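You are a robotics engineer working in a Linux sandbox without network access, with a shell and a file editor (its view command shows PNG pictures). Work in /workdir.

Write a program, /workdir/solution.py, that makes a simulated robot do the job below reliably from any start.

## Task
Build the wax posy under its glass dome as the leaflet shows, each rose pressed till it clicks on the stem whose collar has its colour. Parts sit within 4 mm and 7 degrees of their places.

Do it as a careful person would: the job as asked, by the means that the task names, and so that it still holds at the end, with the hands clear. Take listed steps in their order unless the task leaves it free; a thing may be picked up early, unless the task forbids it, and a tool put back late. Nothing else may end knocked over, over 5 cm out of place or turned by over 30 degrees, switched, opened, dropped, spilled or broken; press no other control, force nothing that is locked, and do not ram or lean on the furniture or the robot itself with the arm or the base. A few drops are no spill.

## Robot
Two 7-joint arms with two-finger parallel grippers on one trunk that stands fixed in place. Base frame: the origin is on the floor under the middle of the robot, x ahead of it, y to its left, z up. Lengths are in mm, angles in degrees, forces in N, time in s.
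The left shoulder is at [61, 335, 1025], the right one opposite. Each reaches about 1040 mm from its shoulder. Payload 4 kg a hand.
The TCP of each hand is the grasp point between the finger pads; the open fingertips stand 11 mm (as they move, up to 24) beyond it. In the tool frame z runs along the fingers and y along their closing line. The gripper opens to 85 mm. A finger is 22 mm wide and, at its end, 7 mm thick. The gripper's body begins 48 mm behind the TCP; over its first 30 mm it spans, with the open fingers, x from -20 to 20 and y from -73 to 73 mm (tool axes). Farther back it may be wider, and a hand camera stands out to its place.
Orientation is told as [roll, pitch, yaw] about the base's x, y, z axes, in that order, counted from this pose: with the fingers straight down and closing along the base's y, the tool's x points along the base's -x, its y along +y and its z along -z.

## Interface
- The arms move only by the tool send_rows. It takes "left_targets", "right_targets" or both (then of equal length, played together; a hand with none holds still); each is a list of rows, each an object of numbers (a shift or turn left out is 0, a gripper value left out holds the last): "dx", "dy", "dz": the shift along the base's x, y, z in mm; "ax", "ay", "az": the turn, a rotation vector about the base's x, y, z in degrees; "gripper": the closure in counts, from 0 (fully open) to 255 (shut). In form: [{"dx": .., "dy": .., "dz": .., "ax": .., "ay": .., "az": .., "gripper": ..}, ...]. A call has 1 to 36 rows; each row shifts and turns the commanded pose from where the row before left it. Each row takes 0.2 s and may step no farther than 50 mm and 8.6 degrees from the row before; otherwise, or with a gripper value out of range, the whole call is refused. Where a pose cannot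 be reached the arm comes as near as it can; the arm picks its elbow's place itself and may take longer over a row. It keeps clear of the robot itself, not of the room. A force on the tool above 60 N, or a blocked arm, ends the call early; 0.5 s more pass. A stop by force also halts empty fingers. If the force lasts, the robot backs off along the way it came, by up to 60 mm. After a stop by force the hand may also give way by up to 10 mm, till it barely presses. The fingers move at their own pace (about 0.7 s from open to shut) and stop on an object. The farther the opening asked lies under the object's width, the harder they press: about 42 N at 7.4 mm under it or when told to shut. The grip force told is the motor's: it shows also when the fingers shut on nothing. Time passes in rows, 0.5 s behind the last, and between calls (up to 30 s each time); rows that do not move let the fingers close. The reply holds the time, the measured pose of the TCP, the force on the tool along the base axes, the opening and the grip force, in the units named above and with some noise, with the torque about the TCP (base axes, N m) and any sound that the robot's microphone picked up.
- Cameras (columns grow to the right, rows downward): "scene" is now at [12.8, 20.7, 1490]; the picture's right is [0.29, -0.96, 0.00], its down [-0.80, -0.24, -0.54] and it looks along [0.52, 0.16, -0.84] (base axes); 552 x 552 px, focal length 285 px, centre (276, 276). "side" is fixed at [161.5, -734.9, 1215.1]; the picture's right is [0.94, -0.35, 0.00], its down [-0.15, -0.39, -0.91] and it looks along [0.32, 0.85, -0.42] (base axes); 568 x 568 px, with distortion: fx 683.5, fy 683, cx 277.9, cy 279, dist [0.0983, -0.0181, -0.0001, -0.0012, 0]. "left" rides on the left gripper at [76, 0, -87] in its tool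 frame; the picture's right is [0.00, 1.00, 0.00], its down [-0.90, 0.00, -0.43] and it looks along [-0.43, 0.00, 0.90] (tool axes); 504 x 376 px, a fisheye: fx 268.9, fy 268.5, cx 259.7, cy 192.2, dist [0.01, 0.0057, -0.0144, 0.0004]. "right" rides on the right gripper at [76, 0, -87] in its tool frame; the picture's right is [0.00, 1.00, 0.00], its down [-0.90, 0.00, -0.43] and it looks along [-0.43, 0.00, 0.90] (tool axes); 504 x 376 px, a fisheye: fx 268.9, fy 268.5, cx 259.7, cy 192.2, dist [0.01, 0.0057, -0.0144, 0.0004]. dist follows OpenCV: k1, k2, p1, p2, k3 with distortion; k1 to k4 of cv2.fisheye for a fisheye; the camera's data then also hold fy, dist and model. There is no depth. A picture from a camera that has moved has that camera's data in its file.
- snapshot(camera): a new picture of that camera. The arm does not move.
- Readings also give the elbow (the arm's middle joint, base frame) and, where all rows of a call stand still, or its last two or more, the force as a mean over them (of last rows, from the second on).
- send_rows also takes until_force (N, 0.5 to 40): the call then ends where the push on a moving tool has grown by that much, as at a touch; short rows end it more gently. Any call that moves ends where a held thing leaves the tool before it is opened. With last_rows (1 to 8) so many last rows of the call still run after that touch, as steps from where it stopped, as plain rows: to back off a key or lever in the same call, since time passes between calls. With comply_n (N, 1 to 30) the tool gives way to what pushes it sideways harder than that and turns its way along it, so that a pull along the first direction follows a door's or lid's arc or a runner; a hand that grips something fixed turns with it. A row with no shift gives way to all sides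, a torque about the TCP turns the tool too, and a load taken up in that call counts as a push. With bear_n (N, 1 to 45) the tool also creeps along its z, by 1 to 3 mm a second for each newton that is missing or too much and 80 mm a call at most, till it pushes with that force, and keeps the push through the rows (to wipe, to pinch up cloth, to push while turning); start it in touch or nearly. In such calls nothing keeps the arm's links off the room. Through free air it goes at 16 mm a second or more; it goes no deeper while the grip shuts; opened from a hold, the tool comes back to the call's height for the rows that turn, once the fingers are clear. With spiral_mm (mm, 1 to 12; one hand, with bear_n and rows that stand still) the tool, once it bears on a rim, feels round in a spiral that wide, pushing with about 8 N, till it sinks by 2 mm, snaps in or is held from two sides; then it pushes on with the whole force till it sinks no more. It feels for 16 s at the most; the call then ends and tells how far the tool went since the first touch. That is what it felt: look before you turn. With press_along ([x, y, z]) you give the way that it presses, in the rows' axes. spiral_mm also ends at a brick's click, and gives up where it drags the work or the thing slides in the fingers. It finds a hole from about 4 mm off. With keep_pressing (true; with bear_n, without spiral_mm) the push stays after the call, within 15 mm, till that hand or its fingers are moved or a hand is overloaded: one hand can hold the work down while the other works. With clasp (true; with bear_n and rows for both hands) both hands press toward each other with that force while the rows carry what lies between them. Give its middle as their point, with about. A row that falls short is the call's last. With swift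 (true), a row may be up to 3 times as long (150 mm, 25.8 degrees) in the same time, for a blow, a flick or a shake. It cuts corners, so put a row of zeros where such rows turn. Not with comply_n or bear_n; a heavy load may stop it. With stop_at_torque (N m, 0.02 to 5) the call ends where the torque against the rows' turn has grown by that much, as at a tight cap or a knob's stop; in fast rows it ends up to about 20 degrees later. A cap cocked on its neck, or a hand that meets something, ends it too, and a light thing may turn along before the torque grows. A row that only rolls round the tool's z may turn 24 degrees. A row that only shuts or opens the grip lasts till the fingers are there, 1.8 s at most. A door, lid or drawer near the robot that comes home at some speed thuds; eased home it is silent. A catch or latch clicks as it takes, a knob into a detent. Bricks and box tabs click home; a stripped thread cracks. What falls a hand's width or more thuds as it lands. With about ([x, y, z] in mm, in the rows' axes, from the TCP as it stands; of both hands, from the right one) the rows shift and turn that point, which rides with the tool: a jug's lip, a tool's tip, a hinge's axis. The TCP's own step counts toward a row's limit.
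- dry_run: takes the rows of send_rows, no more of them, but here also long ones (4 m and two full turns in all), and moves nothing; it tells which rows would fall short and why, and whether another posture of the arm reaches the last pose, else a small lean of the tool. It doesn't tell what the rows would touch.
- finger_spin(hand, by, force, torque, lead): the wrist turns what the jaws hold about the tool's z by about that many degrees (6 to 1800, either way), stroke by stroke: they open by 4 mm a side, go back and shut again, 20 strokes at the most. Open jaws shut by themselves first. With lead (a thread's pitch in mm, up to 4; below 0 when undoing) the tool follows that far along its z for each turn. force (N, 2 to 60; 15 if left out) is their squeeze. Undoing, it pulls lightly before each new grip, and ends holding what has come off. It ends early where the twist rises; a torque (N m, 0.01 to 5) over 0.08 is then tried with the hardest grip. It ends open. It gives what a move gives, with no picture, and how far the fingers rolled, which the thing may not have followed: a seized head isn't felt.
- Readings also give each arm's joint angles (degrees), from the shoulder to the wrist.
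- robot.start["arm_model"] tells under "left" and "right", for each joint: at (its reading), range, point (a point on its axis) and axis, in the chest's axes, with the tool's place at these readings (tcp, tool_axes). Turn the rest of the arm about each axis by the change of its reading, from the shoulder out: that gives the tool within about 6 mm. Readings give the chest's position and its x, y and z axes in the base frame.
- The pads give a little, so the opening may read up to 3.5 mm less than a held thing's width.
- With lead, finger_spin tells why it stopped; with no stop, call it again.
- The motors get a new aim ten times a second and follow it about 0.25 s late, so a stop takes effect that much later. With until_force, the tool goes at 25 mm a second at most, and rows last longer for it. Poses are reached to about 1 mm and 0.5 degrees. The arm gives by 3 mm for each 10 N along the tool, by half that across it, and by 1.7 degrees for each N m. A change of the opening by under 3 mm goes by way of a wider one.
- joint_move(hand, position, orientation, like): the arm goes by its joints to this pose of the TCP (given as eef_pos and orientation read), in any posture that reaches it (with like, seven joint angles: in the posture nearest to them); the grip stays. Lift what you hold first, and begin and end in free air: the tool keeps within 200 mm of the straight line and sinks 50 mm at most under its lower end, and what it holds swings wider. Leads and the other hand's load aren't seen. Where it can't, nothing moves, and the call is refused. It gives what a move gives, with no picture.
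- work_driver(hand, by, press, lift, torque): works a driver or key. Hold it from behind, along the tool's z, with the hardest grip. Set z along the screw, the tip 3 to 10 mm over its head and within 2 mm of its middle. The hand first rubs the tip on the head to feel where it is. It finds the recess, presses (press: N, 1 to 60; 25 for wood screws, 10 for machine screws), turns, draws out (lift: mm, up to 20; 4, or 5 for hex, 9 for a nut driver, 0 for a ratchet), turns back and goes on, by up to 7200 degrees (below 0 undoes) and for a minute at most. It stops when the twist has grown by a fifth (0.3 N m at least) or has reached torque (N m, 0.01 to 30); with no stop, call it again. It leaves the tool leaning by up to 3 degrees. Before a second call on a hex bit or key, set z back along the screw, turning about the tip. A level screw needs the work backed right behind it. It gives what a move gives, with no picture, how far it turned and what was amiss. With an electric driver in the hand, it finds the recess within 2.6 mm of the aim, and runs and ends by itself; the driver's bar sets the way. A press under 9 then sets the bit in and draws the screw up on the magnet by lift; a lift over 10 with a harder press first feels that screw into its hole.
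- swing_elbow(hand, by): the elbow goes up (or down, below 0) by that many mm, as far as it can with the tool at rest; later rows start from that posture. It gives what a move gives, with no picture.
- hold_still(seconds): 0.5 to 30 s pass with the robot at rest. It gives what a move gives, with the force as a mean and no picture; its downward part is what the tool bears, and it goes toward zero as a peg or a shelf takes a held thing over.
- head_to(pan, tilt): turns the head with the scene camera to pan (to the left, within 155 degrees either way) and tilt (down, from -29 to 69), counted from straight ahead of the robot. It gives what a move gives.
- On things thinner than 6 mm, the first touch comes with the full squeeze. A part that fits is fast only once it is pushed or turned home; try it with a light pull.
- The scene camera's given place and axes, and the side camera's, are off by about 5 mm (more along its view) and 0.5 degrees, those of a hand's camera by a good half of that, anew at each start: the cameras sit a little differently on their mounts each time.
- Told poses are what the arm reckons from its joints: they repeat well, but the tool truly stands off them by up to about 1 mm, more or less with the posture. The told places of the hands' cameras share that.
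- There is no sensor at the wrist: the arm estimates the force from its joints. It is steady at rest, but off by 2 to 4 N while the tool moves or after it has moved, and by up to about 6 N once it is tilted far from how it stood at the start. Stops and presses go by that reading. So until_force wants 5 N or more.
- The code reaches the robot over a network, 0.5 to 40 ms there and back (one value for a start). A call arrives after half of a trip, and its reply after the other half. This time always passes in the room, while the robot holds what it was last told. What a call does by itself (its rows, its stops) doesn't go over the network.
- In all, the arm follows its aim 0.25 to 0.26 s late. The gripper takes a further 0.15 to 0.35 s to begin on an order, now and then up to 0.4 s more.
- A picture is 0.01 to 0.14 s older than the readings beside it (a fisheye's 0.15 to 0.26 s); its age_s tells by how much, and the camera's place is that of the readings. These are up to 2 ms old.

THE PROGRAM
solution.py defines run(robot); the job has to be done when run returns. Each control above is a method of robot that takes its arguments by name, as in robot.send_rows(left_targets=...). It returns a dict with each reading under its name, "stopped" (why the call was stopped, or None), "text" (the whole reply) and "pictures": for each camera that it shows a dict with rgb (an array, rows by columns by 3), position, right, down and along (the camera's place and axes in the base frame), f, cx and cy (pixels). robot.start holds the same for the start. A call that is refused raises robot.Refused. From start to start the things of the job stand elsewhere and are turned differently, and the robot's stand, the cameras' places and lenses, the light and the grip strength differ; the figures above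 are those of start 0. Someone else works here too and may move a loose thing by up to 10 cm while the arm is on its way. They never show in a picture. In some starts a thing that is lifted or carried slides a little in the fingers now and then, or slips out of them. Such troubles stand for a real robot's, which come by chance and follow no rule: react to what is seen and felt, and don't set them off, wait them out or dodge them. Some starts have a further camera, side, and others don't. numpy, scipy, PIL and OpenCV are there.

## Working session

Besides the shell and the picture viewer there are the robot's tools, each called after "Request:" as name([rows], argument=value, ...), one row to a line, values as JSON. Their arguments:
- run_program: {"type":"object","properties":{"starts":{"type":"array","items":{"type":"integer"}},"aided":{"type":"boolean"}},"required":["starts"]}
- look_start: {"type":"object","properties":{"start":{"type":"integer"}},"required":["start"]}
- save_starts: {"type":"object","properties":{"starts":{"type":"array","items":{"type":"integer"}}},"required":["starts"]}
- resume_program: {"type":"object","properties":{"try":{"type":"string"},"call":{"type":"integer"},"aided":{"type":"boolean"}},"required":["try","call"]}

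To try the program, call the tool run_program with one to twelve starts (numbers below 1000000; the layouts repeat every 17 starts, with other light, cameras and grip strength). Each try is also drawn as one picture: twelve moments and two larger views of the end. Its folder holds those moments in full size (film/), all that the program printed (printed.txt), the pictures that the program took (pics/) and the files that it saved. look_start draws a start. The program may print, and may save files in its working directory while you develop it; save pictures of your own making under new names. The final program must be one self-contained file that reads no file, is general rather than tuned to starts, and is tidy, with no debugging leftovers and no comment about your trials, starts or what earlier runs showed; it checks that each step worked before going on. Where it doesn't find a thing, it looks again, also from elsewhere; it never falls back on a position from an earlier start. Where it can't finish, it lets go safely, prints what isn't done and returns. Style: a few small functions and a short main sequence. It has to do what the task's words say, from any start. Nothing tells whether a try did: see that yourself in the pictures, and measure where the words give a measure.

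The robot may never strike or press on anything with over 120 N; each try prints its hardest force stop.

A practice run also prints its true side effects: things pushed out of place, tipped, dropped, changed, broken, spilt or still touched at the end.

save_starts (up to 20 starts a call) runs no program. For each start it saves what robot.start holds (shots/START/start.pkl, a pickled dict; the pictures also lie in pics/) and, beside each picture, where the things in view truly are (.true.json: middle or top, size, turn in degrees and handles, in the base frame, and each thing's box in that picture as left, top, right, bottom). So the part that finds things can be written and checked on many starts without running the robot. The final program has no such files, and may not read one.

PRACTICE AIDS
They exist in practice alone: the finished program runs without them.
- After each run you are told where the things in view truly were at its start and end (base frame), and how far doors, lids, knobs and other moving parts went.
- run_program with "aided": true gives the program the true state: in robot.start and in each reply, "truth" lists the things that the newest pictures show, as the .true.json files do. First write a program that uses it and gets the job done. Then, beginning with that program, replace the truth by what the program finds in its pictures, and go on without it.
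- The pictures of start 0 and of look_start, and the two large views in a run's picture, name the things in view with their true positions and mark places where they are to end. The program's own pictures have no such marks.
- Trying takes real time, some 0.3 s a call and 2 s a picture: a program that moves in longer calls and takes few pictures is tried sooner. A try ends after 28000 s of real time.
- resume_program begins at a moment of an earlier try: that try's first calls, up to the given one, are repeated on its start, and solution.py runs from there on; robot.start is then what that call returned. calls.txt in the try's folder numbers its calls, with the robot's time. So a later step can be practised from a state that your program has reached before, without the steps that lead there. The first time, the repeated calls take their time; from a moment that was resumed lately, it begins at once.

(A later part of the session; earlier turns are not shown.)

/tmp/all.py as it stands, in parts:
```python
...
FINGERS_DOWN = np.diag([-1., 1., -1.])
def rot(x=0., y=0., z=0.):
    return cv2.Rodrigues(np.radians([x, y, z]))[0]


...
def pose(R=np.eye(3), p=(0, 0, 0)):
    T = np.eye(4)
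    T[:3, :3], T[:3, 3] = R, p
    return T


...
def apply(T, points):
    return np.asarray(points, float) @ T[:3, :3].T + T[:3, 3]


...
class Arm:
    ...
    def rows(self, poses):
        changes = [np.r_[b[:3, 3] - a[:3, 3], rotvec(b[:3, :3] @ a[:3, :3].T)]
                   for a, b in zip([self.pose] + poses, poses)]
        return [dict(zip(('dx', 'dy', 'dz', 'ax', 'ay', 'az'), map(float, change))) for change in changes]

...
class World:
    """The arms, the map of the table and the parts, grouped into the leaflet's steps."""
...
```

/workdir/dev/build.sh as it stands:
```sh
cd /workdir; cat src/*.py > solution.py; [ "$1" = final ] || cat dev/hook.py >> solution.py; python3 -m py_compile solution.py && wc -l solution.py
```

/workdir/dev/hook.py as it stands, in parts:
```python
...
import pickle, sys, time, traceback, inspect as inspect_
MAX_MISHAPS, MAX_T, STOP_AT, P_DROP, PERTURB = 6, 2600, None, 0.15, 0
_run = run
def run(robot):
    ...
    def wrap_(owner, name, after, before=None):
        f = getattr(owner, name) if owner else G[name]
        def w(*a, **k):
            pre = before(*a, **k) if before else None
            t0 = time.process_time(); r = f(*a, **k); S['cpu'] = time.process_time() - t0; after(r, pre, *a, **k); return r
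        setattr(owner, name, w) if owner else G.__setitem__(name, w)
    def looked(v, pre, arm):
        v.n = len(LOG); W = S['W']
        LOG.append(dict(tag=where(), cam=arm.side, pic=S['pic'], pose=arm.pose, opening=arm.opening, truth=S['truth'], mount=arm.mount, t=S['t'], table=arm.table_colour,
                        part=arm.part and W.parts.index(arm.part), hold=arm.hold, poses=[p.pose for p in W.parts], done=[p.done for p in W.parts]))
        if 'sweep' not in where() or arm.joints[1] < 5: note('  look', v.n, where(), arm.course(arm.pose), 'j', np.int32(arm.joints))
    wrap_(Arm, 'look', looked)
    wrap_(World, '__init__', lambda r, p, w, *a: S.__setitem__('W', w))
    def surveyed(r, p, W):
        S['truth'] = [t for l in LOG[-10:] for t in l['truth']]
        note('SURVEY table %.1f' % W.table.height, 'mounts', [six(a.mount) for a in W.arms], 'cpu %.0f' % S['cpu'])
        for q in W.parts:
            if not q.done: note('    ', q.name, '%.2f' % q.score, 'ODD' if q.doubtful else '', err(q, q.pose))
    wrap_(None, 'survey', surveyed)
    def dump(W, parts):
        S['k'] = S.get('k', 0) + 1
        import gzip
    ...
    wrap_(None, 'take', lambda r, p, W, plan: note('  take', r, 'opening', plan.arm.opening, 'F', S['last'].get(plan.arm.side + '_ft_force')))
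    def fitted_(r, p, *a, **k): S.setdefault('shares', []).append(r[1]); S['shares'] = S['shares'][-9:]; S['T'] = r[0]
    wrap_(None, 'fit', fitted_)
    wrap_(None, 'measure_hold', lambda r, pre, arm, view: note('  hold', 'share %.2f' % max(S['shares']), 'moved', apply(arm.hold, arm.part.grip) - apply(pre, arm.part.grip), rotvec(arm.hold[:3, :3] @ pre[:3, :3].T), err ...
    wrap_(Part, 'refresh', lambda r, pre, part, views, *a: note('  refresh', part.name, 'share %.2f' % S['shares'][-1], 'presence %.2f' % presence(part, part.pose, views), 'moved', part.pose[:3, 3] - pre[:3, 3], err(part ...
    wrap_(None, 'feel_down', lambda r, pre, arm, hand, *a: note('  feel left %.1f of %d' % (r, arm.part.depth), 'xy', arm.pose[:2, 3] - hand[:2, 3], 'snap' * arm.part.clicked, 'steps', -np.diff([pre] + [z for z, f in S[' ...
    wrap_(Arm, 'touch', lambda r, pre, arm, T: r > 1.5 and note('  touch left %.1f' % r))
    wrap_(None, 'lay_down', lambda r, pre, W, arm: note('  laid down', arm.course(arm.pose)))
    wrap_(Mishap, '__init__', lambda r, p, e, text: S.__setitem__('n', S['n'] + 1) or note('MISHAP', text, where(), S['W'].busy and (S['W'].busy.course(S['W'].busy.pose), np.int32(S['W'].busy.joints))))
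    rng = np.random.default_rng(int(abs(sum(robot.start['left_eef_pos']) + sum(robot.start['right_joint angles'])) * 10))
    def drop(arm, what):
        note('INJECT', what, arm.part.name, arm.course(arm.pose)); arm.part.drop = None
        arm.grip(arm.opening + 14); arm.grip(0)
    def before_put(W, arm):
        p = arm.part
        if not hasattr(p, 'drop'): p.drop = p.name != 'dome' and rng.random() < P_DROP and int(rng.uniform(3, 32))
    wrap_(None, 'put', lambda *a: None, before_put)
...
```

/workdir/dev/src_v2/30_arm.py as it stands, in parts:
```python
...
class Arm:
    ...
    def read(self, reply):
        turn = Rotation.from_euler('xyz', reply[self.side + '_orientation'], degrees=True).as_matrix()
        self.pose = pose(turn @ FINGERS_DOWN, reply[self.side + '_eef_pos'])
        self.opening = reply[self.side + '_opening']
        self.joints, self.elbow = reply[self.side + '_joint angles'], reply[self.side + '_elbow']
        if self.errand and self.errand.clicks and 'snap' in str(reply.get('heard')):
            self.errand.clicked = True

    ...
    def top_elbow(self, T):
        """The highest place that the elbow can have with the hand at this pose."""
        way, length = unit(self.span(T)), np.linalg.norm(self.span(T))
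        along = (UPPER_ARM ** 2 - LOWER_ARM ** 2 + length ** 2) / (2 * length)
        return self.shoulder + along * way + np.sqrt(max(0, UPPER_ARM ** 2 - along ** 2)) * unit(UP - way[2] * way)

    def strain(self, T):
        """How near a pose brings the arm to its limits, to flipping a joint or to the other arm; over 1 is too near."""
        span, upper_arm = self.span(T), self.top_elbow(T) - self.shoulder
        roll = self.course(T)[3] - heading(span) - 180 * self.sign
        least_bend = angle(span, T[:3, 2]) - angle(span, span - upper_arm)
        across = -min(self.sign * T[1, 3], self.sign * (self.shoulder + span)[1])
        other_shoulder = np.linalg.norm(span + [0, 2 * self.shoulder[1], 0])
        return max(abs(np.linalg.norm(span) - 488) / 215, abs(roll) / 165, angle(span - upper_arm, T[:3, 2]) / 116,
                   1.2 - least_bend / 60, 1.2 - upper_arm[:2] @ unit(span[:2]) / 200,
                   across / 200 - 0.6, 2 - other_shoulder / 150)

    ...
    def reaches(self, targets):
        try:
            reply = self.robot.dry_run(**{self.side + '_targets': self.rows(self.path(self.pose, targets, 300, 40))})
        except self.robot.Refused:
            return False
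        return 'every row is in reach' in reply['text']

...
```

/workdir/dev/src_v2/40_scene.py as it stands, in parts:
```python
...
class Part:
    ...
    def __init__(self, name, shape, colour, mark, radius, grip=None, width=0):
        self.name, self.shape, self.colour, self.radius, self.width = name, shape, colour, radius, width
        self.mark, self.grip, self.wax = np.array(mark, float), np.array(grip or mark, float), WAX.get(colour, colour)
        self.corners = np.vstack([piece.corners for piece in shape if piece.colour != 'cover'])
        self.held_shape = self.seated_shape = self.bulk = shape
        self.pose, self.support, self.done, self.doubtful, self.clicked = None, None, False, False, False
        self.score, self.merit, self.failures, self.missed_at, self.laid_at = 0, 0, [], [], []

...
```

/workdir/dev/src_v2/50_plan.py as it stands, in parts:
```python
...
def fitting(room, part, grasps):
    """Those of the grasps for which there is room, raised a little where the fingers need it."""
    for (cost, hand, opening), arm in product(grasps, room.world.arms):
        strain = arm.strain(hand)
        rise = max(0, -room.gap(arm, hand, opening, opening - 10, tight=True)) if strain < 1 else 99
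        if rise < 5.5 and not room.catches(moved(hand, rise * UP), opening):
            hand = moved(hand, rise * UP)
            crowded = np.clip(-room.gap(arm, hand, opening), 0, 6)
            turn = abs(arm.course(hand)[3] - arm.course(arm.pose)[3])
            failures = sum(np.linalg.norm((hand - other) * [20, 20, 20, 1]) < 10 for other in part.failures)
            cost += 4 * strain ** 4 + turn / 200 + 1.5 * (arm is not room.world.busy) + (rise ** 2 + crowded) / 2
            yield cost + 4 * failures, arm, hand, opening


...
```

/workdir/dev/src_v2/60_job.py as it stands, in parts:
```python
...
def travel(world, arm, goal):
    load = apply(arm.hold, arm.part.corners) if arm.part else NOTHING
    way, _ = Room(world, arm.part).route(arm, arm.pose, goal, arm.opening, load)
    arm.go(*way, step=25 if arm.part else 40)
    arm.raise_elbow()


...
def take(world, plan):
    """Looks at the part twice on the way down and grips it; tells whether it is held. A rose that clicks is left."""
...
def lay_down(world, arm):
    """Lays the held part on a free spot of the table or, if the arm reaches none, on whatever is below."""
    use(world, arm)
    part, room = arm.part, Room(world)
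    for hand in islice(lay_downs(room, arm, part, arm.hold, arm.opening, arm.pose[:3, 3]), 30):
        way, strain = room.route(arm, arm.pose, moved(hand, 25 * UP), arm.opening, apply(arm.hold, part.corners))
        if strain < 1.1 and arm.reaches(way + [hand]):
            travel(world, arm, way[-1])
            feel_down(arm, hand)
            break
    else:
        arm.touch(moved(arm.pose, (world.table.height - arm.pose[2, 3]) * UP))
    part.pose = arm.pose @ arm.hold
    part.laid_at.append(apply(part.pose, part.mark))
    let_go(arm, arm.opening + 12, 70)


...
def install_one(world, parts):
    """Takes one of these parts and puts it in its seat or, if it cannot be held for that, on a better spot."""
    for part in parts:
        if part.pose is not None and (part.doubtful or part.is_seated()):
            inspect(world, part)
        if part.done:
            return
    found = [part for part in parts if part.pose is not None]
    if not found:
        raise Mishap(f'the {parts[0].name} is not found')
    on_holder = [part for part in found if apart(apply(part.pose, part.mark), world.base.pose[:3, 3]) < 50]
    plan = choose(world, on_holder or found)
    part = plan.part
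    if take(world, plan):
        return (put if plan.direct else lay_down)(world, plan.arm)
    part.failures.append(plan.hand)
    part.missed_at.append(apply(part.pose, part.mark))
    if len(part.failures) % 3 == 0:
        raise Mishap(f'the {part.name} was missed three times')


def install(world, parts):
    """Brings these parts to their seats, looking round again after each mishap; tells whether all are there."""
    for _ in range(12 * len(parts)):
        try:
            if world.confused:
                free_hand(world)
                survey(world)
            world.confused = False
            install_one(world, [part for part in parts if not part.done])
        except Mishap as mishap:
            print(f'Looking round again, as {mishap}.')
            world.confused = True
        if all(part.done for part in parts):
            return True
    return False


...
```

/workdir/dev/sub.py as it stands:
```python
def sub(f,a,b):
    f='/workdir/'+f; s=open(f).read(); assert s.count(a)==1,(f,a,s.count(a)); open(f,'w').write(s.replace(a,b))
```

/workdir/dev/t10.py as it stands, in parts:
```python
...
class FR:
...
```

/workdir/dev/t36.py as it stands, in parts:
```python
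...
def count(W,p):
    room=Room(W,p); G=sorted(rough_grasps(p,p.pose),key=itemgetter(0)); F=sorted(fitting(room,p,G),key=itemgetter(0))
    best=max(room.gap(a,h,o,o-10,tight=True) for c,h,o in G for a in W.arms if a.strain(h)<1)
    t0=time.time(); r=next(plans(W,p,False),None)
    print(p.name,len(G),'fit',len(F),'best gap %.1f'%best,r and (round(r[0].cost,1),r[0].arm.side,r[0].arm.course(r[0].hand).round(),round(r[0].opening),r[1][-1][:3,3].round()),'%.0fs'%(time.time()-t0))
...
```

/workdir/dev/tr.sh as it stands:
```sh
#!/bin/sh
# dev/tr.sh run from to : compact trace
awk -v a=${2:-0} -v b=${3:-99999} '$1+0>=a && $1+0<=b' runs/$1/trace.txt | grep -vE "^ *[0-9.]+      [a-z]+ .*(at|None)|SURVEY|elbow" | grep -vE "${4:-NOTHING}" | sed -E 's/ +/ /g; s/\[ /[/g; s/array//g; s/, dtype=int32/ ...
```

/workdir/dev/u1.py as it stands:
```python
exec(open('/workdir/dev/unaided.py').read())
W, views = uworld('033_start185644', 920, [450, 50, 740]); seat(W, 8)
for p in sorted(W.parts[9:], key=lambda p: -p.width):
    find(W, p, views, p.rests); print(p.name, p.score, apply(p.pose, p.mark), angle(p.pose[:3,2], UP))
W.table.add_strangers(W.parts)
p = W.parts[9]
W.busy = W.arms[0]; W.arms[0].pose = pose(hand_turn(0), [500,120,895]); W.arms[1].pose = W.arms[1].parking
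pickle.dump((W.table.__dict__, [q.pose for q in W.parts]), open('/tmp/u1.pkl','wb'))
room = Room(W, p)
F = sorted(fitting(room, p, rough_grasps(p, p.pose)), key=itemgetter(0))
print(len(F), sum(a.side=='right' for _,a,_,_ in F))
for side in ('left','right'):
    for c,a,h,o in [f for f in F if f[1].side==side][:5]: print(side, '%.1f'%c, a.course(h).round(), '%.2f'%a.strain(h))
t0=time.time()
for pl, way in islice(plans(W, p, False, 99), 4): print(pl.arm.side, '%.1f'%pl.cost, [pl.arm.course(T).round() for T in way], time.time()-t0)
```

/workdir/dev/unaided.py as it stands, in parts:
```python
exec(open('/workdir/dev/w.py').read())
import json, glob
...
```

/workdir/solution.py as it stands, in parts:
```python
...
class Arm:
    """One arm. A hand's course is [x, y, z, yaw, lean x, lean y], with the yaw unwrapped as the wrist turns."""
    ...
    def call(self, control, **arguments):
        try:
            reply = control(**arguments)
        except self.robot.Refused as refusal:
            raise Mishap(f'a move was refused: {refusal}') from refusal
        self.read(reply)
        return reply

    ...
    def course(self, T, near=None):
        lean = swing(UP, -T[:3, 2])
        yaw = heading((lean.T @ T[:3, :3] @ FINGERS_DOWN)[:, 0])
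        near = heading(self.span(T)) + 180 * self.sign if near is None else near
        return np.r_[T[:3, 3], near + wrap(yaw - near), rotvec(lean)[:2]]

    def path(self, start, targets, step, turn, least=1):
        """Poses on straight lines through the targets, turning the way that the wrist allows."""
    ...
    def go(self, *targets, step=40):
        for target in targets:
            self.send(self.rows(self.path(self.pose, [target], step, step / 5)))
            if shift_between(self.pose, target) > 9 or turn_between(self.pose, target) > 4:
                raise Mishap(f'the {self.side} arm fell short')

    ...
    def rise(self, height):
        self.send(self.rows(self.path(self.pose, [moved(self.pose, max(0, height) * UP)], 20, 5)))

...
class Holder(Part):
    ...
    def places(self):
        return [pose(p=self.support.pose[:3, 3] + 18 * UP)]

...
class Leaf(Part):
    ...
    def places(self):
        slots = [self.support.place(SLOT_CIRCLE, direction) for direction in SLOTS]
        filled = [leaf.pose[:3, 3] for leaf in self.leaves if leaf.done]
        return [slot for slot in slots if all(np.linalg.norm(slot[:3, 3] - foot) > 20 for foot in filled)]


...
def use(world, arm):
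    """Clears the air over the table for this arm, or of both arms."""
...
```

```bash
cd /workdir && head -5 dev/h.py; cat > /tmp/e1.py <<'E'
exec(open('/workdir/dev/sub.py').read())
sub('src/30_arm.py', '''        """How near a pose brings the arm to its limits, to flipping a joint or to the other arm; over 1 is too near."""
        span, upper_arm = self.span(T), self.top_elbow(T) - self.shoulder
''', '''        """How near a pose brings the arm to its limits, to flipping a joint or to the robot; over 1 is too near."""
        span, upper_arm = self.span(T), self.top_elbow(T) - self.shoulder
''')
sub('src/30_arm.py', '''        other_shoulder = np.linalg.norm(span + [0, 2 * self.shoulder[1], 0])
''', '''        other_shoulder = np.linalg.norm(span + [0, 2 * self.shoulder[1], 0])
        mast = np.linalg.norm(self.shoulder[:2] + np.outer((0.4, 0.55, 0.7, 0.85, 1), span[:2]), axis=1).min()
''')
sub('src/30_arm.py', '''across / 200 - 0.6, 2 - other_shoulder / 150)''', '''across / 200 - 0.6, 2 - other_shoulder / 150, 2 - mast / 120)''')
sub('src/40_scene.py', '''self.score, self.merit, self.failures, self.missed_at, self.laid_at = 0, 0, [], [], []''',
 '''self.score, self.merit, self.grasps_tried, self.missed_at, self.laid_at = 0, 0, [], [], []''')
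sub('src/50_plan.py', '''failures = sum(np.linalg.norm((hand - other) * [20, 20, 20, 1]) < 10 for other in part.failures)''',
 '''repeats = sum(np.linalg.norm((hand - other) * [20, 20, 20, 1]) < 10 for other in part.grasps_tried)''')
sub('src/50_plan.py', '''yield cost + 4 * failures, arm''', '''yield cost + 4 * repeats, arm''')
sub('src/60_job.py', '''    part = plan.part
    if take(world, plan):
        return (put if plan.direct else lay_down)(world, plan.arm)
    part.failures.append(plan.hand)
    part.missed_at.append(apply(part.pose, part.mark))
    if len(part.failures) % 3 == 0:
''', '''    part = plan.part
    part.grasps_tried.append(plan.hand)
    if take(world, plan):
        return (put if plan.direct else lay_down)(world, plan.arm)
    part.missed_at.append(apply(part.pose, part.mark))
    if len(part.missed_at) % 3 == 0:
''')
sub('src/60_job.py', '''        if strain < 1.1 and arm.reaches(way + [hand]):
            travel(world, arm, way[-1])
''', '''        if strain < 1.1 and arm.reaches(way + [hand]):
            part.laid_at.append(apply(hand @ arm.hold, part.mark))
            travel(world, arm, way[-1])
''')
sub('src/60_job.py', '''    part.pose = arm.pose @ arm.hold
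    part.laid_at.append(apply(part.pose, part.mark))
''', '''    part.pose = arm.pose @ arm.hold
''')
sub('src/60_job.py', '''    for _ in range(12 * len(parts)):
        try:
''', '''    mishaps = []
    for _ in range(12 * len(parts)):
        try:
''')
sub('src/60_job.py', '''            print(f'Looking round again, as {mishap}.')
            world.confused = True
''', '''            mishaps.append(str(mishap))
            if mishaps.count(str(mishap)) > 5:
                break
            print(f'Looking round again, as {mishap}.')
            world.confused = True
''')
E
python3 /tmp/e1.py && grep -n "failures" src/*; sh dev/build.sh final; python3 dev/u1.py
```

```text
"offline harness: loads src/*.py (without the main part) and logged pictures"
import glob,pickle,sys,time,types,os
os.chdir('/workdir'); sys.path.insert(0,'/workdir/dev')
_src=''.join(open(f).read() for f in sorted(glob.glob('/workdir/src/*.py')))
open('/tmp/all.py','w').write(_src)
1631 solution.py
yellow rose 0.7874087532885166 [ 295.47 -254.7   751.  ] 179.99988540334746
red rose 0.9557039711040152 [331.91 -26.49 763.  ] 0.00011459665254114654
pink rose 0.9830497167353218 [ 333.94 -171.99  773.  ] 0.00011459665254114654
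white rose 0.9384842883463163 [318.14  48.02 763.  ] 0.00011459665254114654
dome 0.9149020341461633 [455.94 346.49 914.  ] 0.00011459665254114654
820 448
left 6.8 [ 303. -250.  764.   30.  -23.   39.] 0.72
left 7.4 [ 299. -253.  766.   30.  -15.   26.] 0.67
left 7.5 [ 299. -252.  766.   45.  -21.   21.] 0.66
left 7.9 [ 298. -251.  766.   60.  -26.   15.] 0.72
left 8.3 [ 299. -253.  766.  210.  -15.   26.] 0.67
right 6.1 [ 295. -267.  761.  -90.   60.   -0.] 0.79
right 6.5 [ 299. -266.  761.  -75.   58.   16.] 0.83
right 6.9 [ 302. -265.  761.  -60.   52.   30.] 0.87
right 7.0 [ 293. -246.  764.  -75.  -43.  -12.] 0.64
right 7.2 [ 302. -261.  764. -225.   32.   32.] 0.49
right 6.1 [array([ 390., -550., 1000.,  -90.,    0.,    0.]), array([ 295., -267., 1000.,  -90.,   60.,   -0.]), array([ 295., -267.,  831.,  -90.,   60.,   -0.]), array([ 295., -267.,  761.,  -90.,   60.,   -0.]), array([ 295., -267.,  817.,  -90.,   60.,   -0.]), array([ 370., -255.,  817., -270.,   60.,   -1.]), array([ 370., -255.,  817., -270.,   60.,   -1.]), array([ 370., -255.,  772., -270.,   60.,   -1.])] 3.03749418258667
right 6.1 [array([ 390., -550., 1000.,  -90.,    0.,    0.]), array([ 295., -267., 1000.,  -90.,   60.,   -0.]), array([ 295., -267.,  831.,  -90.,   60.,   -0.]), array([ 295., -267.,  761.,  -90.,   60.,   -0.]), array([ 295., -267.,  817.,  -90.,   60.,   -0.]), array([ 377., -253.,  817., -240.,   52.,   29.]), array([ 377., -253.,  817., -240.,   52.,   29.]), array([ 377., -253.,  772., -240.,   52.,   29.])] 3.059434652328491
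right 6.5 [array([ 390., -550., 1000.,  -90.,    0.,    0.]), array([ 299., -266., 1000.,  -75.,   58.,   16.]), array([ 299., -266.,  831.,  -75.,   58.,   16.]), array([ 299., -266.,  761.,  -75.,   58.,   16.]), array([ 299., -266.,  817.,  -75.,   58.,   16.]), array([ 370., -255.,  817., -270.,   60.,   -1.]), array([ 370., -255.,  817., -270.,   60.,   -1.]), array([ 370., -255.,  772., -270.,   60.,   -1.])] 3.0890514850616455
right 6.5 [array([ 390., -550., 1000.,  -90.,    0.,    0.]), array([ 299., -266., 1000.,  -75.,   58.,   16.]), array([ 299., -266.,  831.,  -75.,   58.,   16.]), array([ 299., -266.,  761.,  -75.,   58.,   16.]), array([ 299., -266.,  817.,  -75.,   58.,   16.]), array([ 377., -253.,  817., -240.,   52.,   29.]), array([ 377., -253.,  817., -240.,   52.,   29.]), array([ 377., -253.,  772., -240.,   52.,   29.])] 3.1122422218322754
```

```bash
cd /workdir && (timeout 300 python3 dev/fuzz.py 0 30 > /tmp/fz_new_a.txt 2>&1 & sleep 3; timeout 300 python3 dev/fuzz.py 60 100 > /tmp/fz_new_b.txt 2>&1; wait); for x in a b; do diff <(sed -E 's/ [0-9]+s$//' /tmp/fz_old_$x.txt) <(sed -E 's/ [0-9]+s$//' /tmp/fz_new_$x.txt); done; grep "NONE\|LOOP" /tmp/fz_new_*
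```

```text
1c1
< 0 023_start46 7 yellow stem 87 [502. -42. 745.] rR2 rd6
---
> 0 023_start46 7 yellow stem 87 [502. -42. 745.] rR2 ld11
13c13
< 12 023_start39 10 pink stem 87 [524. -65. 756.] lR10 ld6
---
> 12 023_start39 10 pink stem 87 [524. -65. 756.] lR10 ld9
15c15
< 14 021_start11 14 white rose 180 [ 389. -334.  751.] rR7 rR2 ld5
---
> 14 021_start11 14 white rose 180 [ 389. -334.  751.] rR7 lR3 rd5
18c18
< 17 023_start43 10 yellow stem 87 [ 521. -144.  745.] rR12 rd5
---
> 17 023_start43 10 yellow stem 87 [ 521. -144.  745.] rR12 rR1 rd6
20c20
< 19 023_start39 2 leaf -115 [390. 196. 743.] lR20 lR18 ld4
---
> 19 023_start39 2 leaf -115 [390. 196. 743.] lR20 lR18 ld5
30c30
< 29 023_start47 18 white rose 180 [291.   4. 752.] rR5 rd4
---
> 29 023_start47 18 white rose 180 [291.   4. 752.] rR7 rR2 rd2
4c4
< 63 023_start36 9 red stem 87 [434.  41. 745.] rd5
---
> 63 023_start36 9 red stem 87 [434.  41. 745.] rd7
9,11c9,11
< 68 023_start37 2 leaf -115 [437. 141. 744.] rR19 rd4
< 69 021_start10 5 leaf -115 [705.  13. 744.] lR27 rR19 lR2 ld2
< 70 023_start40 8 leaf 73 [500. -30. 749.] lR3 ld1
---
> 68 023_start37 2 leaf -115 [437. 141. 744.] rR20 rd2
> 69 021_start10 5 leaf -115 [705.  13. 744.] lR27 rR18 rR2 ld4
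> 70 023_start40 8 leaf 73 [500. -30. 749.] lR3 ld4
25c25
< 84 023_start40 9 yellow stem 87 [284. 112. 745.] lR4 ld6
---
> 84 023_start40 9 yellow stem 87 [284. 112. 745.] lR4 ld9
28c28
< 87 023_start39 11 white stem 87 [348. 114. 747.] rR3 rd5
---
> 87 023_start39 11 white stem 87 [348. 114. 747.] rR3 ld9
30,31c30,31
< 89 023_start46 9 pink stem 87 [528.  30. 746.] rR19 rd5
< 90 023_start40 9 yellow stem 87 [496. -32. 745.] lR3 ld5
---
> 89 023_start46 9 pink stem 87 [528.  30. 746.] rR19 ld11
> 90 023_start40 9 yellow stem 87 [496. -32. 745.] lR3 ld8
36c36
< 95 023_start36 8 yellow stem 87 [616.  -4. 745.] rR21 ld7
---
> 95 023_start36 8 yellow stem 87 [616.  -4. 745.] rR21 ld9
38c38
< 97 021_start11 11 yellow rose 180 [432. -69. 751.] rR8 rR2 ld5
---
> 97 021_start11 11 yellow rose 180 [432. -69. 751.] rR8 lR3 rd5
/tmp/fz_new_b.txt:75 023_start40 11 red stem 87 [523. 165. 745.] NONE 7s
```

```bash
cd /workdir && cat > dev/mast.py <<'E'
exec(open('/workdir/dev/w.py').read())
import re
W = World(FR()); rows = []
def mast(arm, T): return np.linalg.norm(np.linspace(arm.shoulder[:2], arm.shoulder[:2] + arm.span(T)[:2], 50), axis=1).min()
for f in sorted(glob.glob('runs/0[1-3]*/trace.txt')):
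    side = None
    for l in open(f):
        m = re.search(r'PLAN \d+ .* (left|right) (direct|ROUGH)', l)
        if m: side = m[1]
        m = re.search(r'(look \d+ (?:picture<take|aim)\S*|laid down|MISHAP the \w+ arm fell short \S*) \(?(?:array\()?\[([^\]]*)\]', l)
        if m and side:
            c = np.array(m[2].replace(',', ' ').split(), float)
            if len(c) != 6: continue
            arm = W.arms[(side if 'MISHAP' not in l else m[1].split()[2]) == 'right']
            T = pose(rot(*c[4:]) @ rot(z=c[3]) @ FINGERS_DOWN, c[:3])
            rows.append((round(mast(arm, T)), f[5:-10], l.split()[0], m[1][:28], arm.side, (arm.shoulder + arm.span(T)).round().tolist()))
rows.sort(); print(len(rows))
for r in rows[:28]: print(*r)
print(np.percentile([r[0] for r in rows], [1, 2, 5, 10, 25, 50]))
for r in rows:
    if 'MISHAP' in r[3]: print('  ', *r)
E
python3 dev/mast.py
```

```text
6078
9 024_start66 1457.0 look 164 picture<take<instal right [-23.0, 200.0, 1034.0]
19 023_start47 800.2 laid down right [11.0, 65.0, 1011.0]
26 027_start864684 925.1 laid down right [11.0, 139.0, 1008.0]
36 024_start51 1061.0 laid down right [27.0, 137.0, 989.0]
60 023_start47 770.8 look 72 picture<take<install right [59.0, 179.0, 1019.0]
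61 023_start47 767.9 look 71 picture<take<install right [61.0, 179.0, 1053.0]
62 027_start864684 897.5 look 97 picture<take<install right [63.0, 168.0, 951.0]
64 027_start864684 681.1 laid down right [65.0, 184.0, 999.0]
65 027_start864684 894.6 look 96 picture<take<install right [67.0, 167.0, 987.0]
67 032_start147504 833.6 look 95 picture<take<install right [70.0, 175.0, 989.0]
67 032_start147504 836.4 look 96 picture<take<install right [70.0, 174.0, 957.0]
69 024_start63 639.3 look 74 picture<take<install left [73.0, -144.0, 1075.0]
69 024_start63 642.3 look 75 picture<take<install left [73.0, -148.0, 1042.0]
69 027_start518937 596.4 look 71 picture<take<install left [73.0, -141.0, 1077.0]
69 027_start518937 599.3 look 72 picture<take<install left [72.0, -142.0, 1042.0]
69 032_start147504 911.5 look 105 picture<take<instal left [72.0, -137.0, 1042.0]
70 023_start46 644.3 look 80 picture<take<install left [74.0, -146.0, 1042.0]
70 025_start24 231.5 look 25 picture<take<install left [70.0, -10.0, 1053.0]
70 032_start147504 908.6 look 104 picture<take<instal left [73.0, -137.0, 1077.0]
71 022_start17 1058.9 look 106 picture<take<instal right [73.0, 88.0, 1019.0]
71 023_start46 641.3 look 79 picture<take<install left [75.0, -153.0, 1078.0]
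71 023_start47 176.5 look 20 picture<take<install right [76.0, 160.0, 1017.0]
71 024_start56 384.7 look 31 picture<take<install right [74.0, 86.0, 1052.0]
71 024_start56 387.6 look 32 picture<take<install right [74.0, 88.0, 1018.0]
71 024_start58 314.2 look 34 picture<take<install left [71.0, -12.0, 1052.0]
71 032_start2155 172.7 look 20 picture<take<install right [76.0, 161.0, 1017.0]
72 023_start47 173.6 look 19 picture<take<install right [78.0, 162.0, 1052.0]
72 024_start56 491.6 look 44 picture<take<install right [76.0, 100.0, 1017.0]
[ 97.   120.16 173.   206.   259.   306.  ]
   205 017_start3 322.2 MISHAP the right arm fell sh right [381.0, 299.0, 1228.0]
   206 017_start3 309.8 MISHAP the right arm fell sh right [374.0, 283.0, 1205.0]
   218 022_start31 1156.3 MISHAP the right arm fell sh right [381.0, 230.0, 1185.0]
   275 022_start31 1152.2 MISHAP the right arm fell sh right [456.0, 82.0, 1192.0]
   318 024_start51 1179.6 MISHAP the left arm fell sho left [429.0, 114.0, 1188.0]
   319 024_start51 1177.3 MISHAP the left arm fell sho left [421.0, 121.0, 1183.0]
   324 022_start31 321.7 MISHAP the left arm fell sho left [669.0, 6.0, 1274.0]
   324 022_start31 324.3 MISHAP the left arm fell sho left [665.0, 7.0, 1288.0]
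   341 018_start3 280.3 MISHAP the right arm fell sh right [712.0, -440.0, 1346.0]
   341 020_start7 338.8 MISHAP the left arm fell sho left [381.0, 553.0, 1215.0]
   341 022_start22 1378.4 MISHAP the left arm fell sho left [250.0, 1011.0, 1226.0]
   341 022_start22 1381.8 MISHAP the left arm fell sho left [250.0, 1004.0, 1249.0]
   341 022_start22 1385.2 MISHAP the left arm fell sho left [249.0, 998.0, 1266.0]
   341 022_start22 1388.5 MISHAP the left arm fell sho left [246.0, 993.0, 1282.0]
   341 022_start22 1392.1 MISHAP the left arm fell sho left [245.0, 986.0, 1300.0]
```

```bash
cd /workdir && cat > /tmp/e2.py <<'E'
exec(open('/workdir/dev/sub.py').read())
sub('src/30_arm.py', '2 - mast / 120)', '2 - mast / 60)')
sub('dev/hook.py', "MAX_MISHAPS, MAX_T, STOP_AT, P_DROP, PERTURB = 6, 2600, None, 0.15, 0", "MAX_MISHAPS, MAX_T, STOP_AT, P_DROP, PERTURB, PRESET = 4, 2600, 'red rose', 0, 0, ([450, 50, 740], 8)")
sub('dev/hook.py', "    wrap_(World, '__init__', lambda r, p, w, *a: S.__setitem__('W', w))\n", """    def made(r, p, W, *a):
        S['W'] = W
        if PRESET:
            W.base.pose, W.base.done, W.busy = pose(p=PRESET[0]), True, None
            for q in W.parts[1:PRESET[1] + 1]: q.pose = q.places()[0]; q.done = True
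            for arm in (*W.arms[::-1], None): use(W, arm)
    wrap_(World, '__init__', made)
""")
sub('dev/hook.py', "np.int32(S['W'].busy.joints))))", "np.int32(S['W'].busy.joints)), S['last']['text'][:900].replace('\\n', ' | ')))")
E
python3 /tmp/e2.py && sh dev/build.sh && sed -i 's|, 2 - mast / 60)|)|' solution.py && grep -n "other_shoulder / 150" solution.py && python3 -c "import ast;ast.parse(open('solution.py').read())"
```

```text
1768 solution.py
483:                   across / 200 - 0.6, 2 - other_shoulder / 150)
```

Request:
resume_program(try="033_start185644", call=741, aided=true)

```text
start 185644: the program ran to its end; ended at 1003 s after 70 calls; force stops 0; side effects: none; picture: runs/034_start185644/film.png
truly, at the start (base frame, mm): green stem holder middle [372.0, 193.0, 756.0], turned -99.0 degrees; short stem middle [464.0, -64.0, 771.0], turned -97.0 degrees; medium stem middle [454.0, -143.0, 777.0], turned -97.0 degrees; long stem middle [459.0, -104.0, 784.0], turned -97.0 degrees; tall stem middle [449.0, -183.0, 798.0], turned -97.0 degrees; wax leaf middle [486.0, -256.0, 743.0], turned 74.0 degrees; wax leaf middle [648.0, -267.0, 743.0], turned -118.0 degrees; wax leaf middle [392.0, -212.0, 743.0], turned 7.0 degrees; glass dome middle [455.0, 348.0, 831.0], turned -127.0 degrees; yellow wax rose middle [298.0, -244.0, 757.0], turned 100.0 degrees; red wax rose middle [332.0, -27.0, 757.0], turned 130.0 degrees; pink wax rose middle [333.0, -171.0, 767.0], turned 85.0 degrees; white wax rose middle [317.0, 48.0, 757.0], turned -129.0 degrees; leaflet middle [639.0, 3.0, 888.0], turned -91.0 degrees; walnut base middle [450.0, 50.0, 753.0], turned -90.0 degrees; leaf rest middle [525.0, -135.0, 751.0], turned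 -90.0 degrees
truly, at the end (base frame, mm): green stem holder middle [450.0, 50.0, 774.0], turned 150.0 degrees; short stem middle [436.0, 24.0, 785.0], turned -112.0 degrees; medium stem middle [436.0, 74.0, 791.0], turned -111.0 degrees; long stem middle [480.0, 50.0, 798.0], turned -66.0 degrees; tall stem middle [450.0, 50.0, 812.0], turned -82.0 degrees; wax leaf middle [411.0, 50.0, 787.0], turned 90.0 degrees; wax leaf middle [471.0, 15.0, 787.0], turned -150.0 degrees; wax leaf middle [470.0, 84.0, 787.0], turned -30.0 degrees; glass dome middle [455.0, 348.0, 831.0], turned -127.0 degrees; yellow wax rose middle [294.0, -252.0, 757.0], turned -159.0 degrees; red wax rose middle [332.0, -27.0, 757.0], turned 130.0 degrees; pink wax rose middle [333.0, -171.0, 767.0], turned 85.0 degrees; white wax rose middle [317.0, 48.0, 757.0], turned -129.0 degrees; brass wick pin middle [520.0, 567.0, 807.0], turned -90.0 degrees; black centring cap middle [425.0, 545.0, 748.0], turned -99.0 degrees; red collar middle [330.0, 570.0, 747.0], turned -76.0 degrees
Traceback (most recent call last):
  File "solution.py", line 1762, in run
    _run(Spy())
    ~~~~^^^^^^^
  File "solution.py", line 1627, in run
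    if not install(world, parts):
           ~~~~~~~^^^^^^^^^^^^^^
  File "solution.py", line 1603, in install
    install_one(world, [part for part in parts if not part.done])
    ~~~~~~~~~~~^^^^^^^^^^^^^^^^^^^^^^^^^^^^^^^^^^^^^^^^^^^^^^^^^^
  File "solution.py", line 1582, in install_one
    raise Mishap(f'the {parts[0].name} is not found')
                        ~~~~~^^^
IndexError: list index out of range

t=1003
```

```bash
cd /workdir && cat > /tmp/e3.py <<'E'
exec(open('/workdir/dev/sub.py').read())
sub('src/60_job.py', '''            install_one(world, [part for part in parts if not part.done])
''', '''            loose = [part for part in parts if not part.done]
            if loose:
                install_one(world, loose)
''')
E
python3 /tmp/e3.py && sh dev/build.sh && sed -i 's|, 2 - mast / 60)|)|' solution.py && python3 -c "import ast;ast.parse(open('solution.py').read())"
```

```text
1770 solution.py
```

Request:
resume_program(try="033_start185644", call=741, aided=true)

```text
start 185644: the program ran to its end; ended at 1134 s after 185 calls; force stops 0; side effects: none; picture: runs/035_start185644/film.png
truly, at the start (base frame, mm): green stem holder middle [372.0, 193.0, 756.0], turned -99.0 degrees; short stem middle [464.0, -64.0, 771.0], turned -97.0 degrees; medium stem middle [454.0, -143.0, 777.0], turned -97.0 degrees; long stem middle [459.0, -104.0, 784.0], turned -97.0 degrees; tall stem middle [449.0, -183.0, 798.0], turned -97.0 degrees; wax leaf middle [486.0, -256.0, 743.0], turned 74.0 degrees; wax leaf middle [648.0, -267.0, 743.0], turned -118.0 degrees; wax leaf middle [392.0, -212.0, 743.0], turned 7.0 degrees; glass dome middle [455.0, 348.0, 831.0], turned -127.0 degrees; yellow wax rose middle [298.0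, -244.0, 757.0], turned 100.0 degrees; red wax rose middle [332.0, -27.0, 757.0], turned 130.0 degrees; pink wax rose middle [333.0, -171.0, 767.0], turned 85.0 degrees; white wax rose middle [317.0, 48.0, 757.0], turned -129.0 degrees; leaflet middle [639.0, 3.0, 888.0], turned -91.0 degrees; walnut base middle [450.0, 50.0, 753.0], turned -90.0 degrees; leaf rest middle [525.0, -135.0, 751.0], turned -90.0 degrees
truly, at the end (base frame, mm): green stem holder middle [450.0, 50.0, 774.0], turned 150.0 degrees; short stem middle [436.0, 25.0, 785.0], turned -112.0 degrees; medium stem middle [436.0, 74.0, 791.0], turned -111.0 degrees; long stem middle [480.0, 50.0, 798.0], turned -66.0 degrees; tall stem middle [450.0, 50.0, 812.0], turned -82.0 degrees; wax leaf middle [411.0, 50.0, 787.0], turned 90.0 degrees; wax leaf middle [471.0, 15.0, 787.0], turned -150.0 degrees; wax leaf middle [471.0, 84.0, 787.0], turned -30.0 degrees; glass dome middle [455.0, 348.0, 831.0], turned -127.0 degrees; yellow wax rose middle [436.0, 25.0, 815.0], turned 5.0 degrees; red wax rose middle [332.0, -27.0, 757.0], turned 130.0 degrees; pink wax rose middle [333.0, -171.0, 767.0], turned 85.0 degrees; white wax rose middle [317.0, 48.0, 757.0], turned -129.0 degrees; walnut base middle [450.0, 50.0, 753.0], turned -90.0 degrees; leaflet middle [639.0, 3.0, 888.0], turned -91.0 degrees; stem rest middle [456.0, -123.0, 752.0], turned -97.0 degrees
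ABORTED
t=1134
```

```bash
cd /workdir && W=1100 dev/tr.sh 035_start185644 0 9999 | cut -c1-1100 | grep -v "look.*inspect"
```

```text
1024.3 INSPECT yellow rose score 0.88 at [294.9 -252.4 757. ] tilt 180 ERR [0.9 -0.4 -0. ] tt 180 yaw -159.0 cpu 1
1024.3 PLAN 1 yellow rose right ROUGH cost 4.9 [294.9 -264.6 761.3 -90. 60. -0. ] open 52 lean 120 cpu 2.3
1035.4 look 13 picture<take [294.4 -264. 831.7 -89.8 60. -0.1] j [-64 55 -31 131 -30 42 156]
1035.4 still True score 0.89/0.88 moved [-0.7 -2.1 -0. ] at [294.2 -254.6 757. ] tilt 180 ERR [0.2 -2.6 -0. ] tt 180 yaw -159.0
1038.5 look 14 picture<take [293.4 -266.5 796.1 -91. 60. -0.8] j [-65 62 -32 130 -26 36 155]
1038.5 still True score 0.88/0.88 moved [-0. 0.3 -0. ] at [294.1 -254.3 757. ] tilt 180 ERR [0.1 -2.3 -0. ] tt 180 yaw -159.0
1042.3 take True opening 38.8 F [-0.8, 0.8, 4.9]
1061.1 feel left 0.3 of 8 xy [-0.4 -0.5] steps [2.1 2.7 2.2 2.8 2.5 2.5 2.4 2.1 2.6 2.6] Fz [3 3 2]
1063.5 laid down [369.1 -255. 842.8 -270.4 59.9 -1.6]
1083.3 INSPECT yellow rose score 0.86 at [369.9 -242.1 754.3] tilt 60 ERR [1.9 0.9 0.3] tt 56 yaw -14.0 cpu 1
1083.3 PLAN 2 yellow rose right direct cost 4.2 [371.1 -227.9 774.2 -275.1 -39.8 3.6] open 51 lean 20 cpu 0.1
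1096.2 look 18 picture<take [371.5 -227.6 843.9 -275.1 -39.8 3.6] j [69 46 41 107 2 60 -128]
1096.2 still True score 0.86/0.86 moved [-1.2 1.6 -0. ] at [369. -240.5 754.3] tilt 60 ERR [1. 2.5 0.3] tt 56 yaw -14.0
1099.1 look 19 picture<take [369. -226.9 809.1 -271.7 -40.1 1.3] j [69 50 39 109 2 54 -128]
1099.1 still True score 0.88/0.86 moved [-1. 0. -0.] at [368.1 -240.5 754.3] tilt 60 ERR [0.1 2.5 0.3] tt 56 yaw -14.0
1102.7 take True opening 38.8 F [2.5, 2.0, 3.2]
1110.0 look 20 aim<put [441.1 15.2 897.2 -239.8 17.3 10.2] j [38 35 13 89 -32 60 -69]
1110.0 refresh holder share 0.57 presence 0.88 moved [-0.9 1.1 -1.1] at [449.1 51.1 772.9] tilt 0 yaw 0 ERR [-0.9 1.1 -1.1] tt 0 yaw 150.0
1110.0 refresh yellow stem share 0.63 presence 0.80 moved [-0.1 -0.2 -0.2] at [434.8 25.2 783.6] tilt 1 ERR [-1.2 1.2 -1.4] tt 0 yaw -112.0
1110.0 hold share 0.78 moved [0.7 0.2 3.3] [-0.8 -2.3 0.4] at [435.1 25.1 871.6] tilt 3 ERR [-0.9 1.1 -1.4] tt 3 yaw 6.0
1112.0 look 21 aim<put [440.5 15.2 875.3 -240.1 15.8 7.8] j [40 36 14 92 -31 55 -70]
1112.0 refresh holder share 0.61 presence 0.88 moved [0.1 -0.3 0.5] at [449.2 50.8 773.4] tilt 0 yaw -1 ERR [-0.8 0.8 -0.6] tt 0 yaw 150.0
1112.0 refresh yellow stem share 0.60 presence 0.84 moved [0. -0.1 -0.1] at [435. 25. 784.2] tilt 2 ERR [-1. 1. -0.8] tt 0 yaw -112.0
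1118.0 reply {'heard': 'snap'}
1118.7 feel left -1.3 of 8 xy [0.4 0. ] snap steps [2.1 2.7 2.4 2.5 1. 1.2] Fz [3 4 6]
1121.7 look 22 put [440.5 14.6 879.2 -240. 15.8 8.3] j [40 36 13 91 -31 56 -70]
1121.7 refresh holder share 0.54 presence 0.70 moved [0.3 0.4 -0.4] at [449.6 51.2 773. ] tilt 0 yaw -1 ERR [-1.4 1.2 -1. ] tt 0 yaw 150.0
1126.8 look 23 true_up<one<true_up [437.9 20.2 868.9 -254.8 20.9 7. ] j [38 36 13 96 -39 51 -76]
1126.8 refresh holder share 0.54 presence 0.69 moved [0.3 -0. 0.5] at [449.8 51.2 773.5] tilt 0 yaw -1 ERR [-1.2 1.2 -0.5] tt 0 yaw 150.0
1134.2 look 24 true_up<one<true_up [436.6 21.8 874.3 -255.1 19. 5.3] j [41 34 15 96 -37 50 -80]
1134.2 refresh holder share 0.48 presence 0.71 moved [-0.3 -0.2 -0. ] at [449.6 50.9 773.5] tilt 0 yaw -1 ERR [-0.4 0.9 -0.5] tt 0 yaw 150.0
1134.2 TRUE nat yellow rose est 2.6 true 1.0 t0 yaw 0 -> est 1.3 true 0.6 t1 yaw 0 cycles 1
```

```bash
cd /workdir && sh dev/build.sh final && cat >> solution.py <<'E'


def run(robot):
    np.set_printoptions(suppress=True, precision=0, linewidth=200)
    L, R = Arm(robot, 'left'), Arm(robot, 'right')
    def at(c): return pose(rot(*c[4:]) @ rot(z=c[3]) @ FINGERS_DOWN, c[:3])
    R.rise(1000 - R.pose[2, 3]); R.go(R.parking)
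    L.go(at([500, 120, 1000, 0, 0, 0]))
    L.go(at([500, 120, 899, 0, 0, 0]))
    goal = at([284, -252, 899, 165, -16, -58])
    print('DRY', robot.dry_run(left_targets=L.rows(L.path(L.pose, [goal], 300, 40)))['text'][:400])
    rows = L.rows(L.path(L.pose, [goal], 40, 8))
    print('DRY fine', robot.dry_run(left_targets=rows)['text'][:400])
    r = L.call(robot.send_rows, left_targets=rows)
    print(r['text'][:420]); print(L.course(L.pose), np.int32(L.joints), L.elbow, L.shoulder + L.span(L.pose))
    print({k: v['range'] if isinstance(v, dict) and 'range' in v else None for k, v in robot.start.get('arm_model', {}).get('left', {}).items()})
E
```

```text
1633 solution.py
```

Request:
resume_program(try="033_start185644", call=741, aided=true)

```text
start 185644: the program ran to its end; ended at 952 s after 7 calls; force stops 0; side effects: none; picture: runs/036_start185644/film.png
truly, at the start (base frame, mm): green stem holder middle [372.0, 193.0, 756.0], turned -99.0 degrees; short stem middle [464.0, -64.0, 771.0], turned -97.0 degrees; medium stem middle [454.0, -143.0, 777.0], turned -97.0 degrees; long stem middle [459.0, -104.0, 784.0], turned -97.0 degrees; tall stem middle [449.0, -183.0, 798.0], turned -97.0 degrees; wax leaf middle [486.0, -256.0, 743.0], turned 74.0 degrees; wax leaf middle [648.0, -267.0, 743.0], turned -118.0 degrees; wax leaf middle [392.0, -212.0, 743.0], turned 7.0 degrees; glass dome middle [455.0, 348.0, 831.0], turned -127.0 degrees; yellow wax rose middle [298.0, -244.0, 757.0], turned 100.0 degrees; red wax rose middle [332.0, -27.0, 757.0], turned 130.0 degrees; pink wax rose middle [333.0, -171.0, 767.0], turned 85.0 degrees; white wax rose middle [317.0, 48.0, 757.0], turned -129.0 degrees; leaflet middle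 [639.0, 3.0, 888.0], turned -91.0 degrees; walnut base middle [450.0, 50.0, 753.0], turned -90.0 degrees; leaf rest middle [525.0, -135.0, 751.0], turned -90.0 degrees
truly, at the end (base frame, mm): green stem holder middle [450.0, 50.0, 774.0], turned 150.0 degrees; short stem middle [436.0, 24.0, 785.0], turned -112.0 degrees; medium stem middle [436.0, 74.0, 791.0], turned -111.0 degrees; long stem middle [480.0, 50.0, 798.0], turned -66.0 degrees; tall stem middle [450.0, 50.0, 812.0], turned -82.0 degrees; wax leaf middle [471.0, 15.0, 787.0], turned -150.0 degrees; wax leaf middle [470.0, 84.0, 787.0], turned -30.0 degrees; glass dome middle [455.0, 348.0, 831.0], turned -127.0 degrees; yellow wax rose middle [294.0, -252.0, 757.0], turned -159.0 degrees; red wax rose middle [332.0, -27.0, 757.0], turned 130.0 degrees; pink wax rose middle [333.0, -171.0, 767.0], turned 85.0 degrees; white wax rose middle [317.0, 48.0, 757.0], turned -129.0 degrees; rose rest middle [340.0, -131.0, 749.0], turned -86.0 degrees; stem rest middle [456.0, -123.0, 752.0], turned -97.0 degrees; leaf rest middle [525.0, -135.0, 751.0], turned -90.0 degrees; walnut base middle [450.0, 50.0, 753.0], turned -90.0 degrees
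DRY every row is in reach
DRY fine left hand would fall short: row 19 (row 19: the arm would meet the robot's body; short by 7.0 mm and 3.0 degrees; another posture of the arm reaches the last pose)
clock: 951.6
left_eef_pos: [316.6, -195.3, 899.6]
left_orientation: [-27.4, 44.9, 128.1]
left_ft_force: [0.1, 2.6, 0.1]
left_wrist_torque: [-0.07, -0.12, -0.32]
left_opening: 50.8
left_finger_force: 0.1
left_joint angles: [95.5, 40.6, 13.1, 103.0, 70.1, 42.0, -103.3]
left_elbow: [39.0, 56.1, 1343.0]
left hand out of reach, approached as far as the arm can: row 19 (row 19: the arm would meet the robot's body; short by
[ 317. -195.  900.  140.  -14.  -49.] [  95   40   13  103   70   42 -103] [39.0, 56.1, 1343.0] [  84. -130. 1095.]
{'at': None, 'range': None, 'point': None, 'axis': None, 'slides': None, 'tcp': None, 'tool_axes': None}
```

```bash
cd /workdir && sh dev/build.sh final
```

```text
1633 solution.py
```

```bash
cd /workdir && cat > /tmp/e4.py <<'E'
exec(open('/workdir/dev/sub.py').read())
sub('src/60_job.py', '''            if mishaps.count(str(mishap)) > 5:
                break
''', '''            if mishaps.count(str(mishap)) > 5:
                print(f'Giving up, as {mishap}.')
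                break
''')
sub('dev/hook.py', "= 4, 2600, 'red rose', 0, 0, ([450, 50, 740], 8)", "= 6, 2600, None, 0.15, 0, None")
E
python3 /tmp/e4.py && sh dev/build.sh final && cp solution.py dev/solution_v3.py && diff dev/solution_v2.py solution.py; awk 'length>120' solution.py; python3 dev/u1.py | sed -n 6,8p
```

```text
1634 solution.py
474c474
<         """How near a pose brings the arm to its limits, to flipping a joint or to the other arm; over 1 is too near."""
---
>         """How near a pose brings the arm to its limits, to flipping a joint or to the robot; over 1 is too near."""
479a480
>         mast = np.linalg.norm(self.shoulder[:2] + np.outer((0.4, 0.55, 0.7, 0.85, 1), span[:2]), axis=1).min()
482c483
<                    across / 200 - 0.6, 2 - other_shoulder / 150)
---
>                    across / 200 - 0.6, 2 - other_shoulder / 150, 2 - mast / 60)
588c589
<         self.score, self.merit, self.failures, self.missed_at, self.laid_at = 0, 0, [], [], []
---
>         self.score, self.merit, self.grasps_tried, self.missed_at, self.laid_at = 0, 0, [], [], []
1177c1178
<             failures = sum(np.linalg.norm((hand - other) * [20, 20, 20, 1]) < 10 for other in part.failures)
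---
>             repeats = sum(np.linalg.norm((hand - other) * [20, 20, 20, 1]) < 10 for other in part.grasps_tried)
1179c1180
<             yield cost + 4 * failures, arm, hand, opening
---
>             yield cost + 4 * repeats, arm, hand, opening
1549a1551
>             part.laid_at.append(apply(hand @ arm.hold, part.mark))
1556d1557
<     part.laid_at.append(apply(part.pose, part.mark))
1584a1586
>     part.grasps_tried.append(plan.hand)
1587d1588
<     part.failures.append(plan.hand)
1589c1590
<     if len(part.failures) % 3 == 0:
---
>     if len(part.missed_at) % 3 == 0:
1594a1596
>     mishaps = []
1601c1603,1605
<             install_one(world, [part for part in parts if not part.done])
---
>             loose = [part for part in parts if not part.done]
>             if loose:
>                 install_one(world, loose)
1602a1607,1610
>             mishaps.append(str(mishap))
>             if mishaps.count(str(mishap)) > 5:
>                 print(f'Giving up, as {mishap}.')
>                 break
838 454
left 6.8 [ 303. -250.  764.   30.  -23.   39.] 0.72
left 7.4 [ 299. -253.  766.   30.  -15.   26.] 0.67
```

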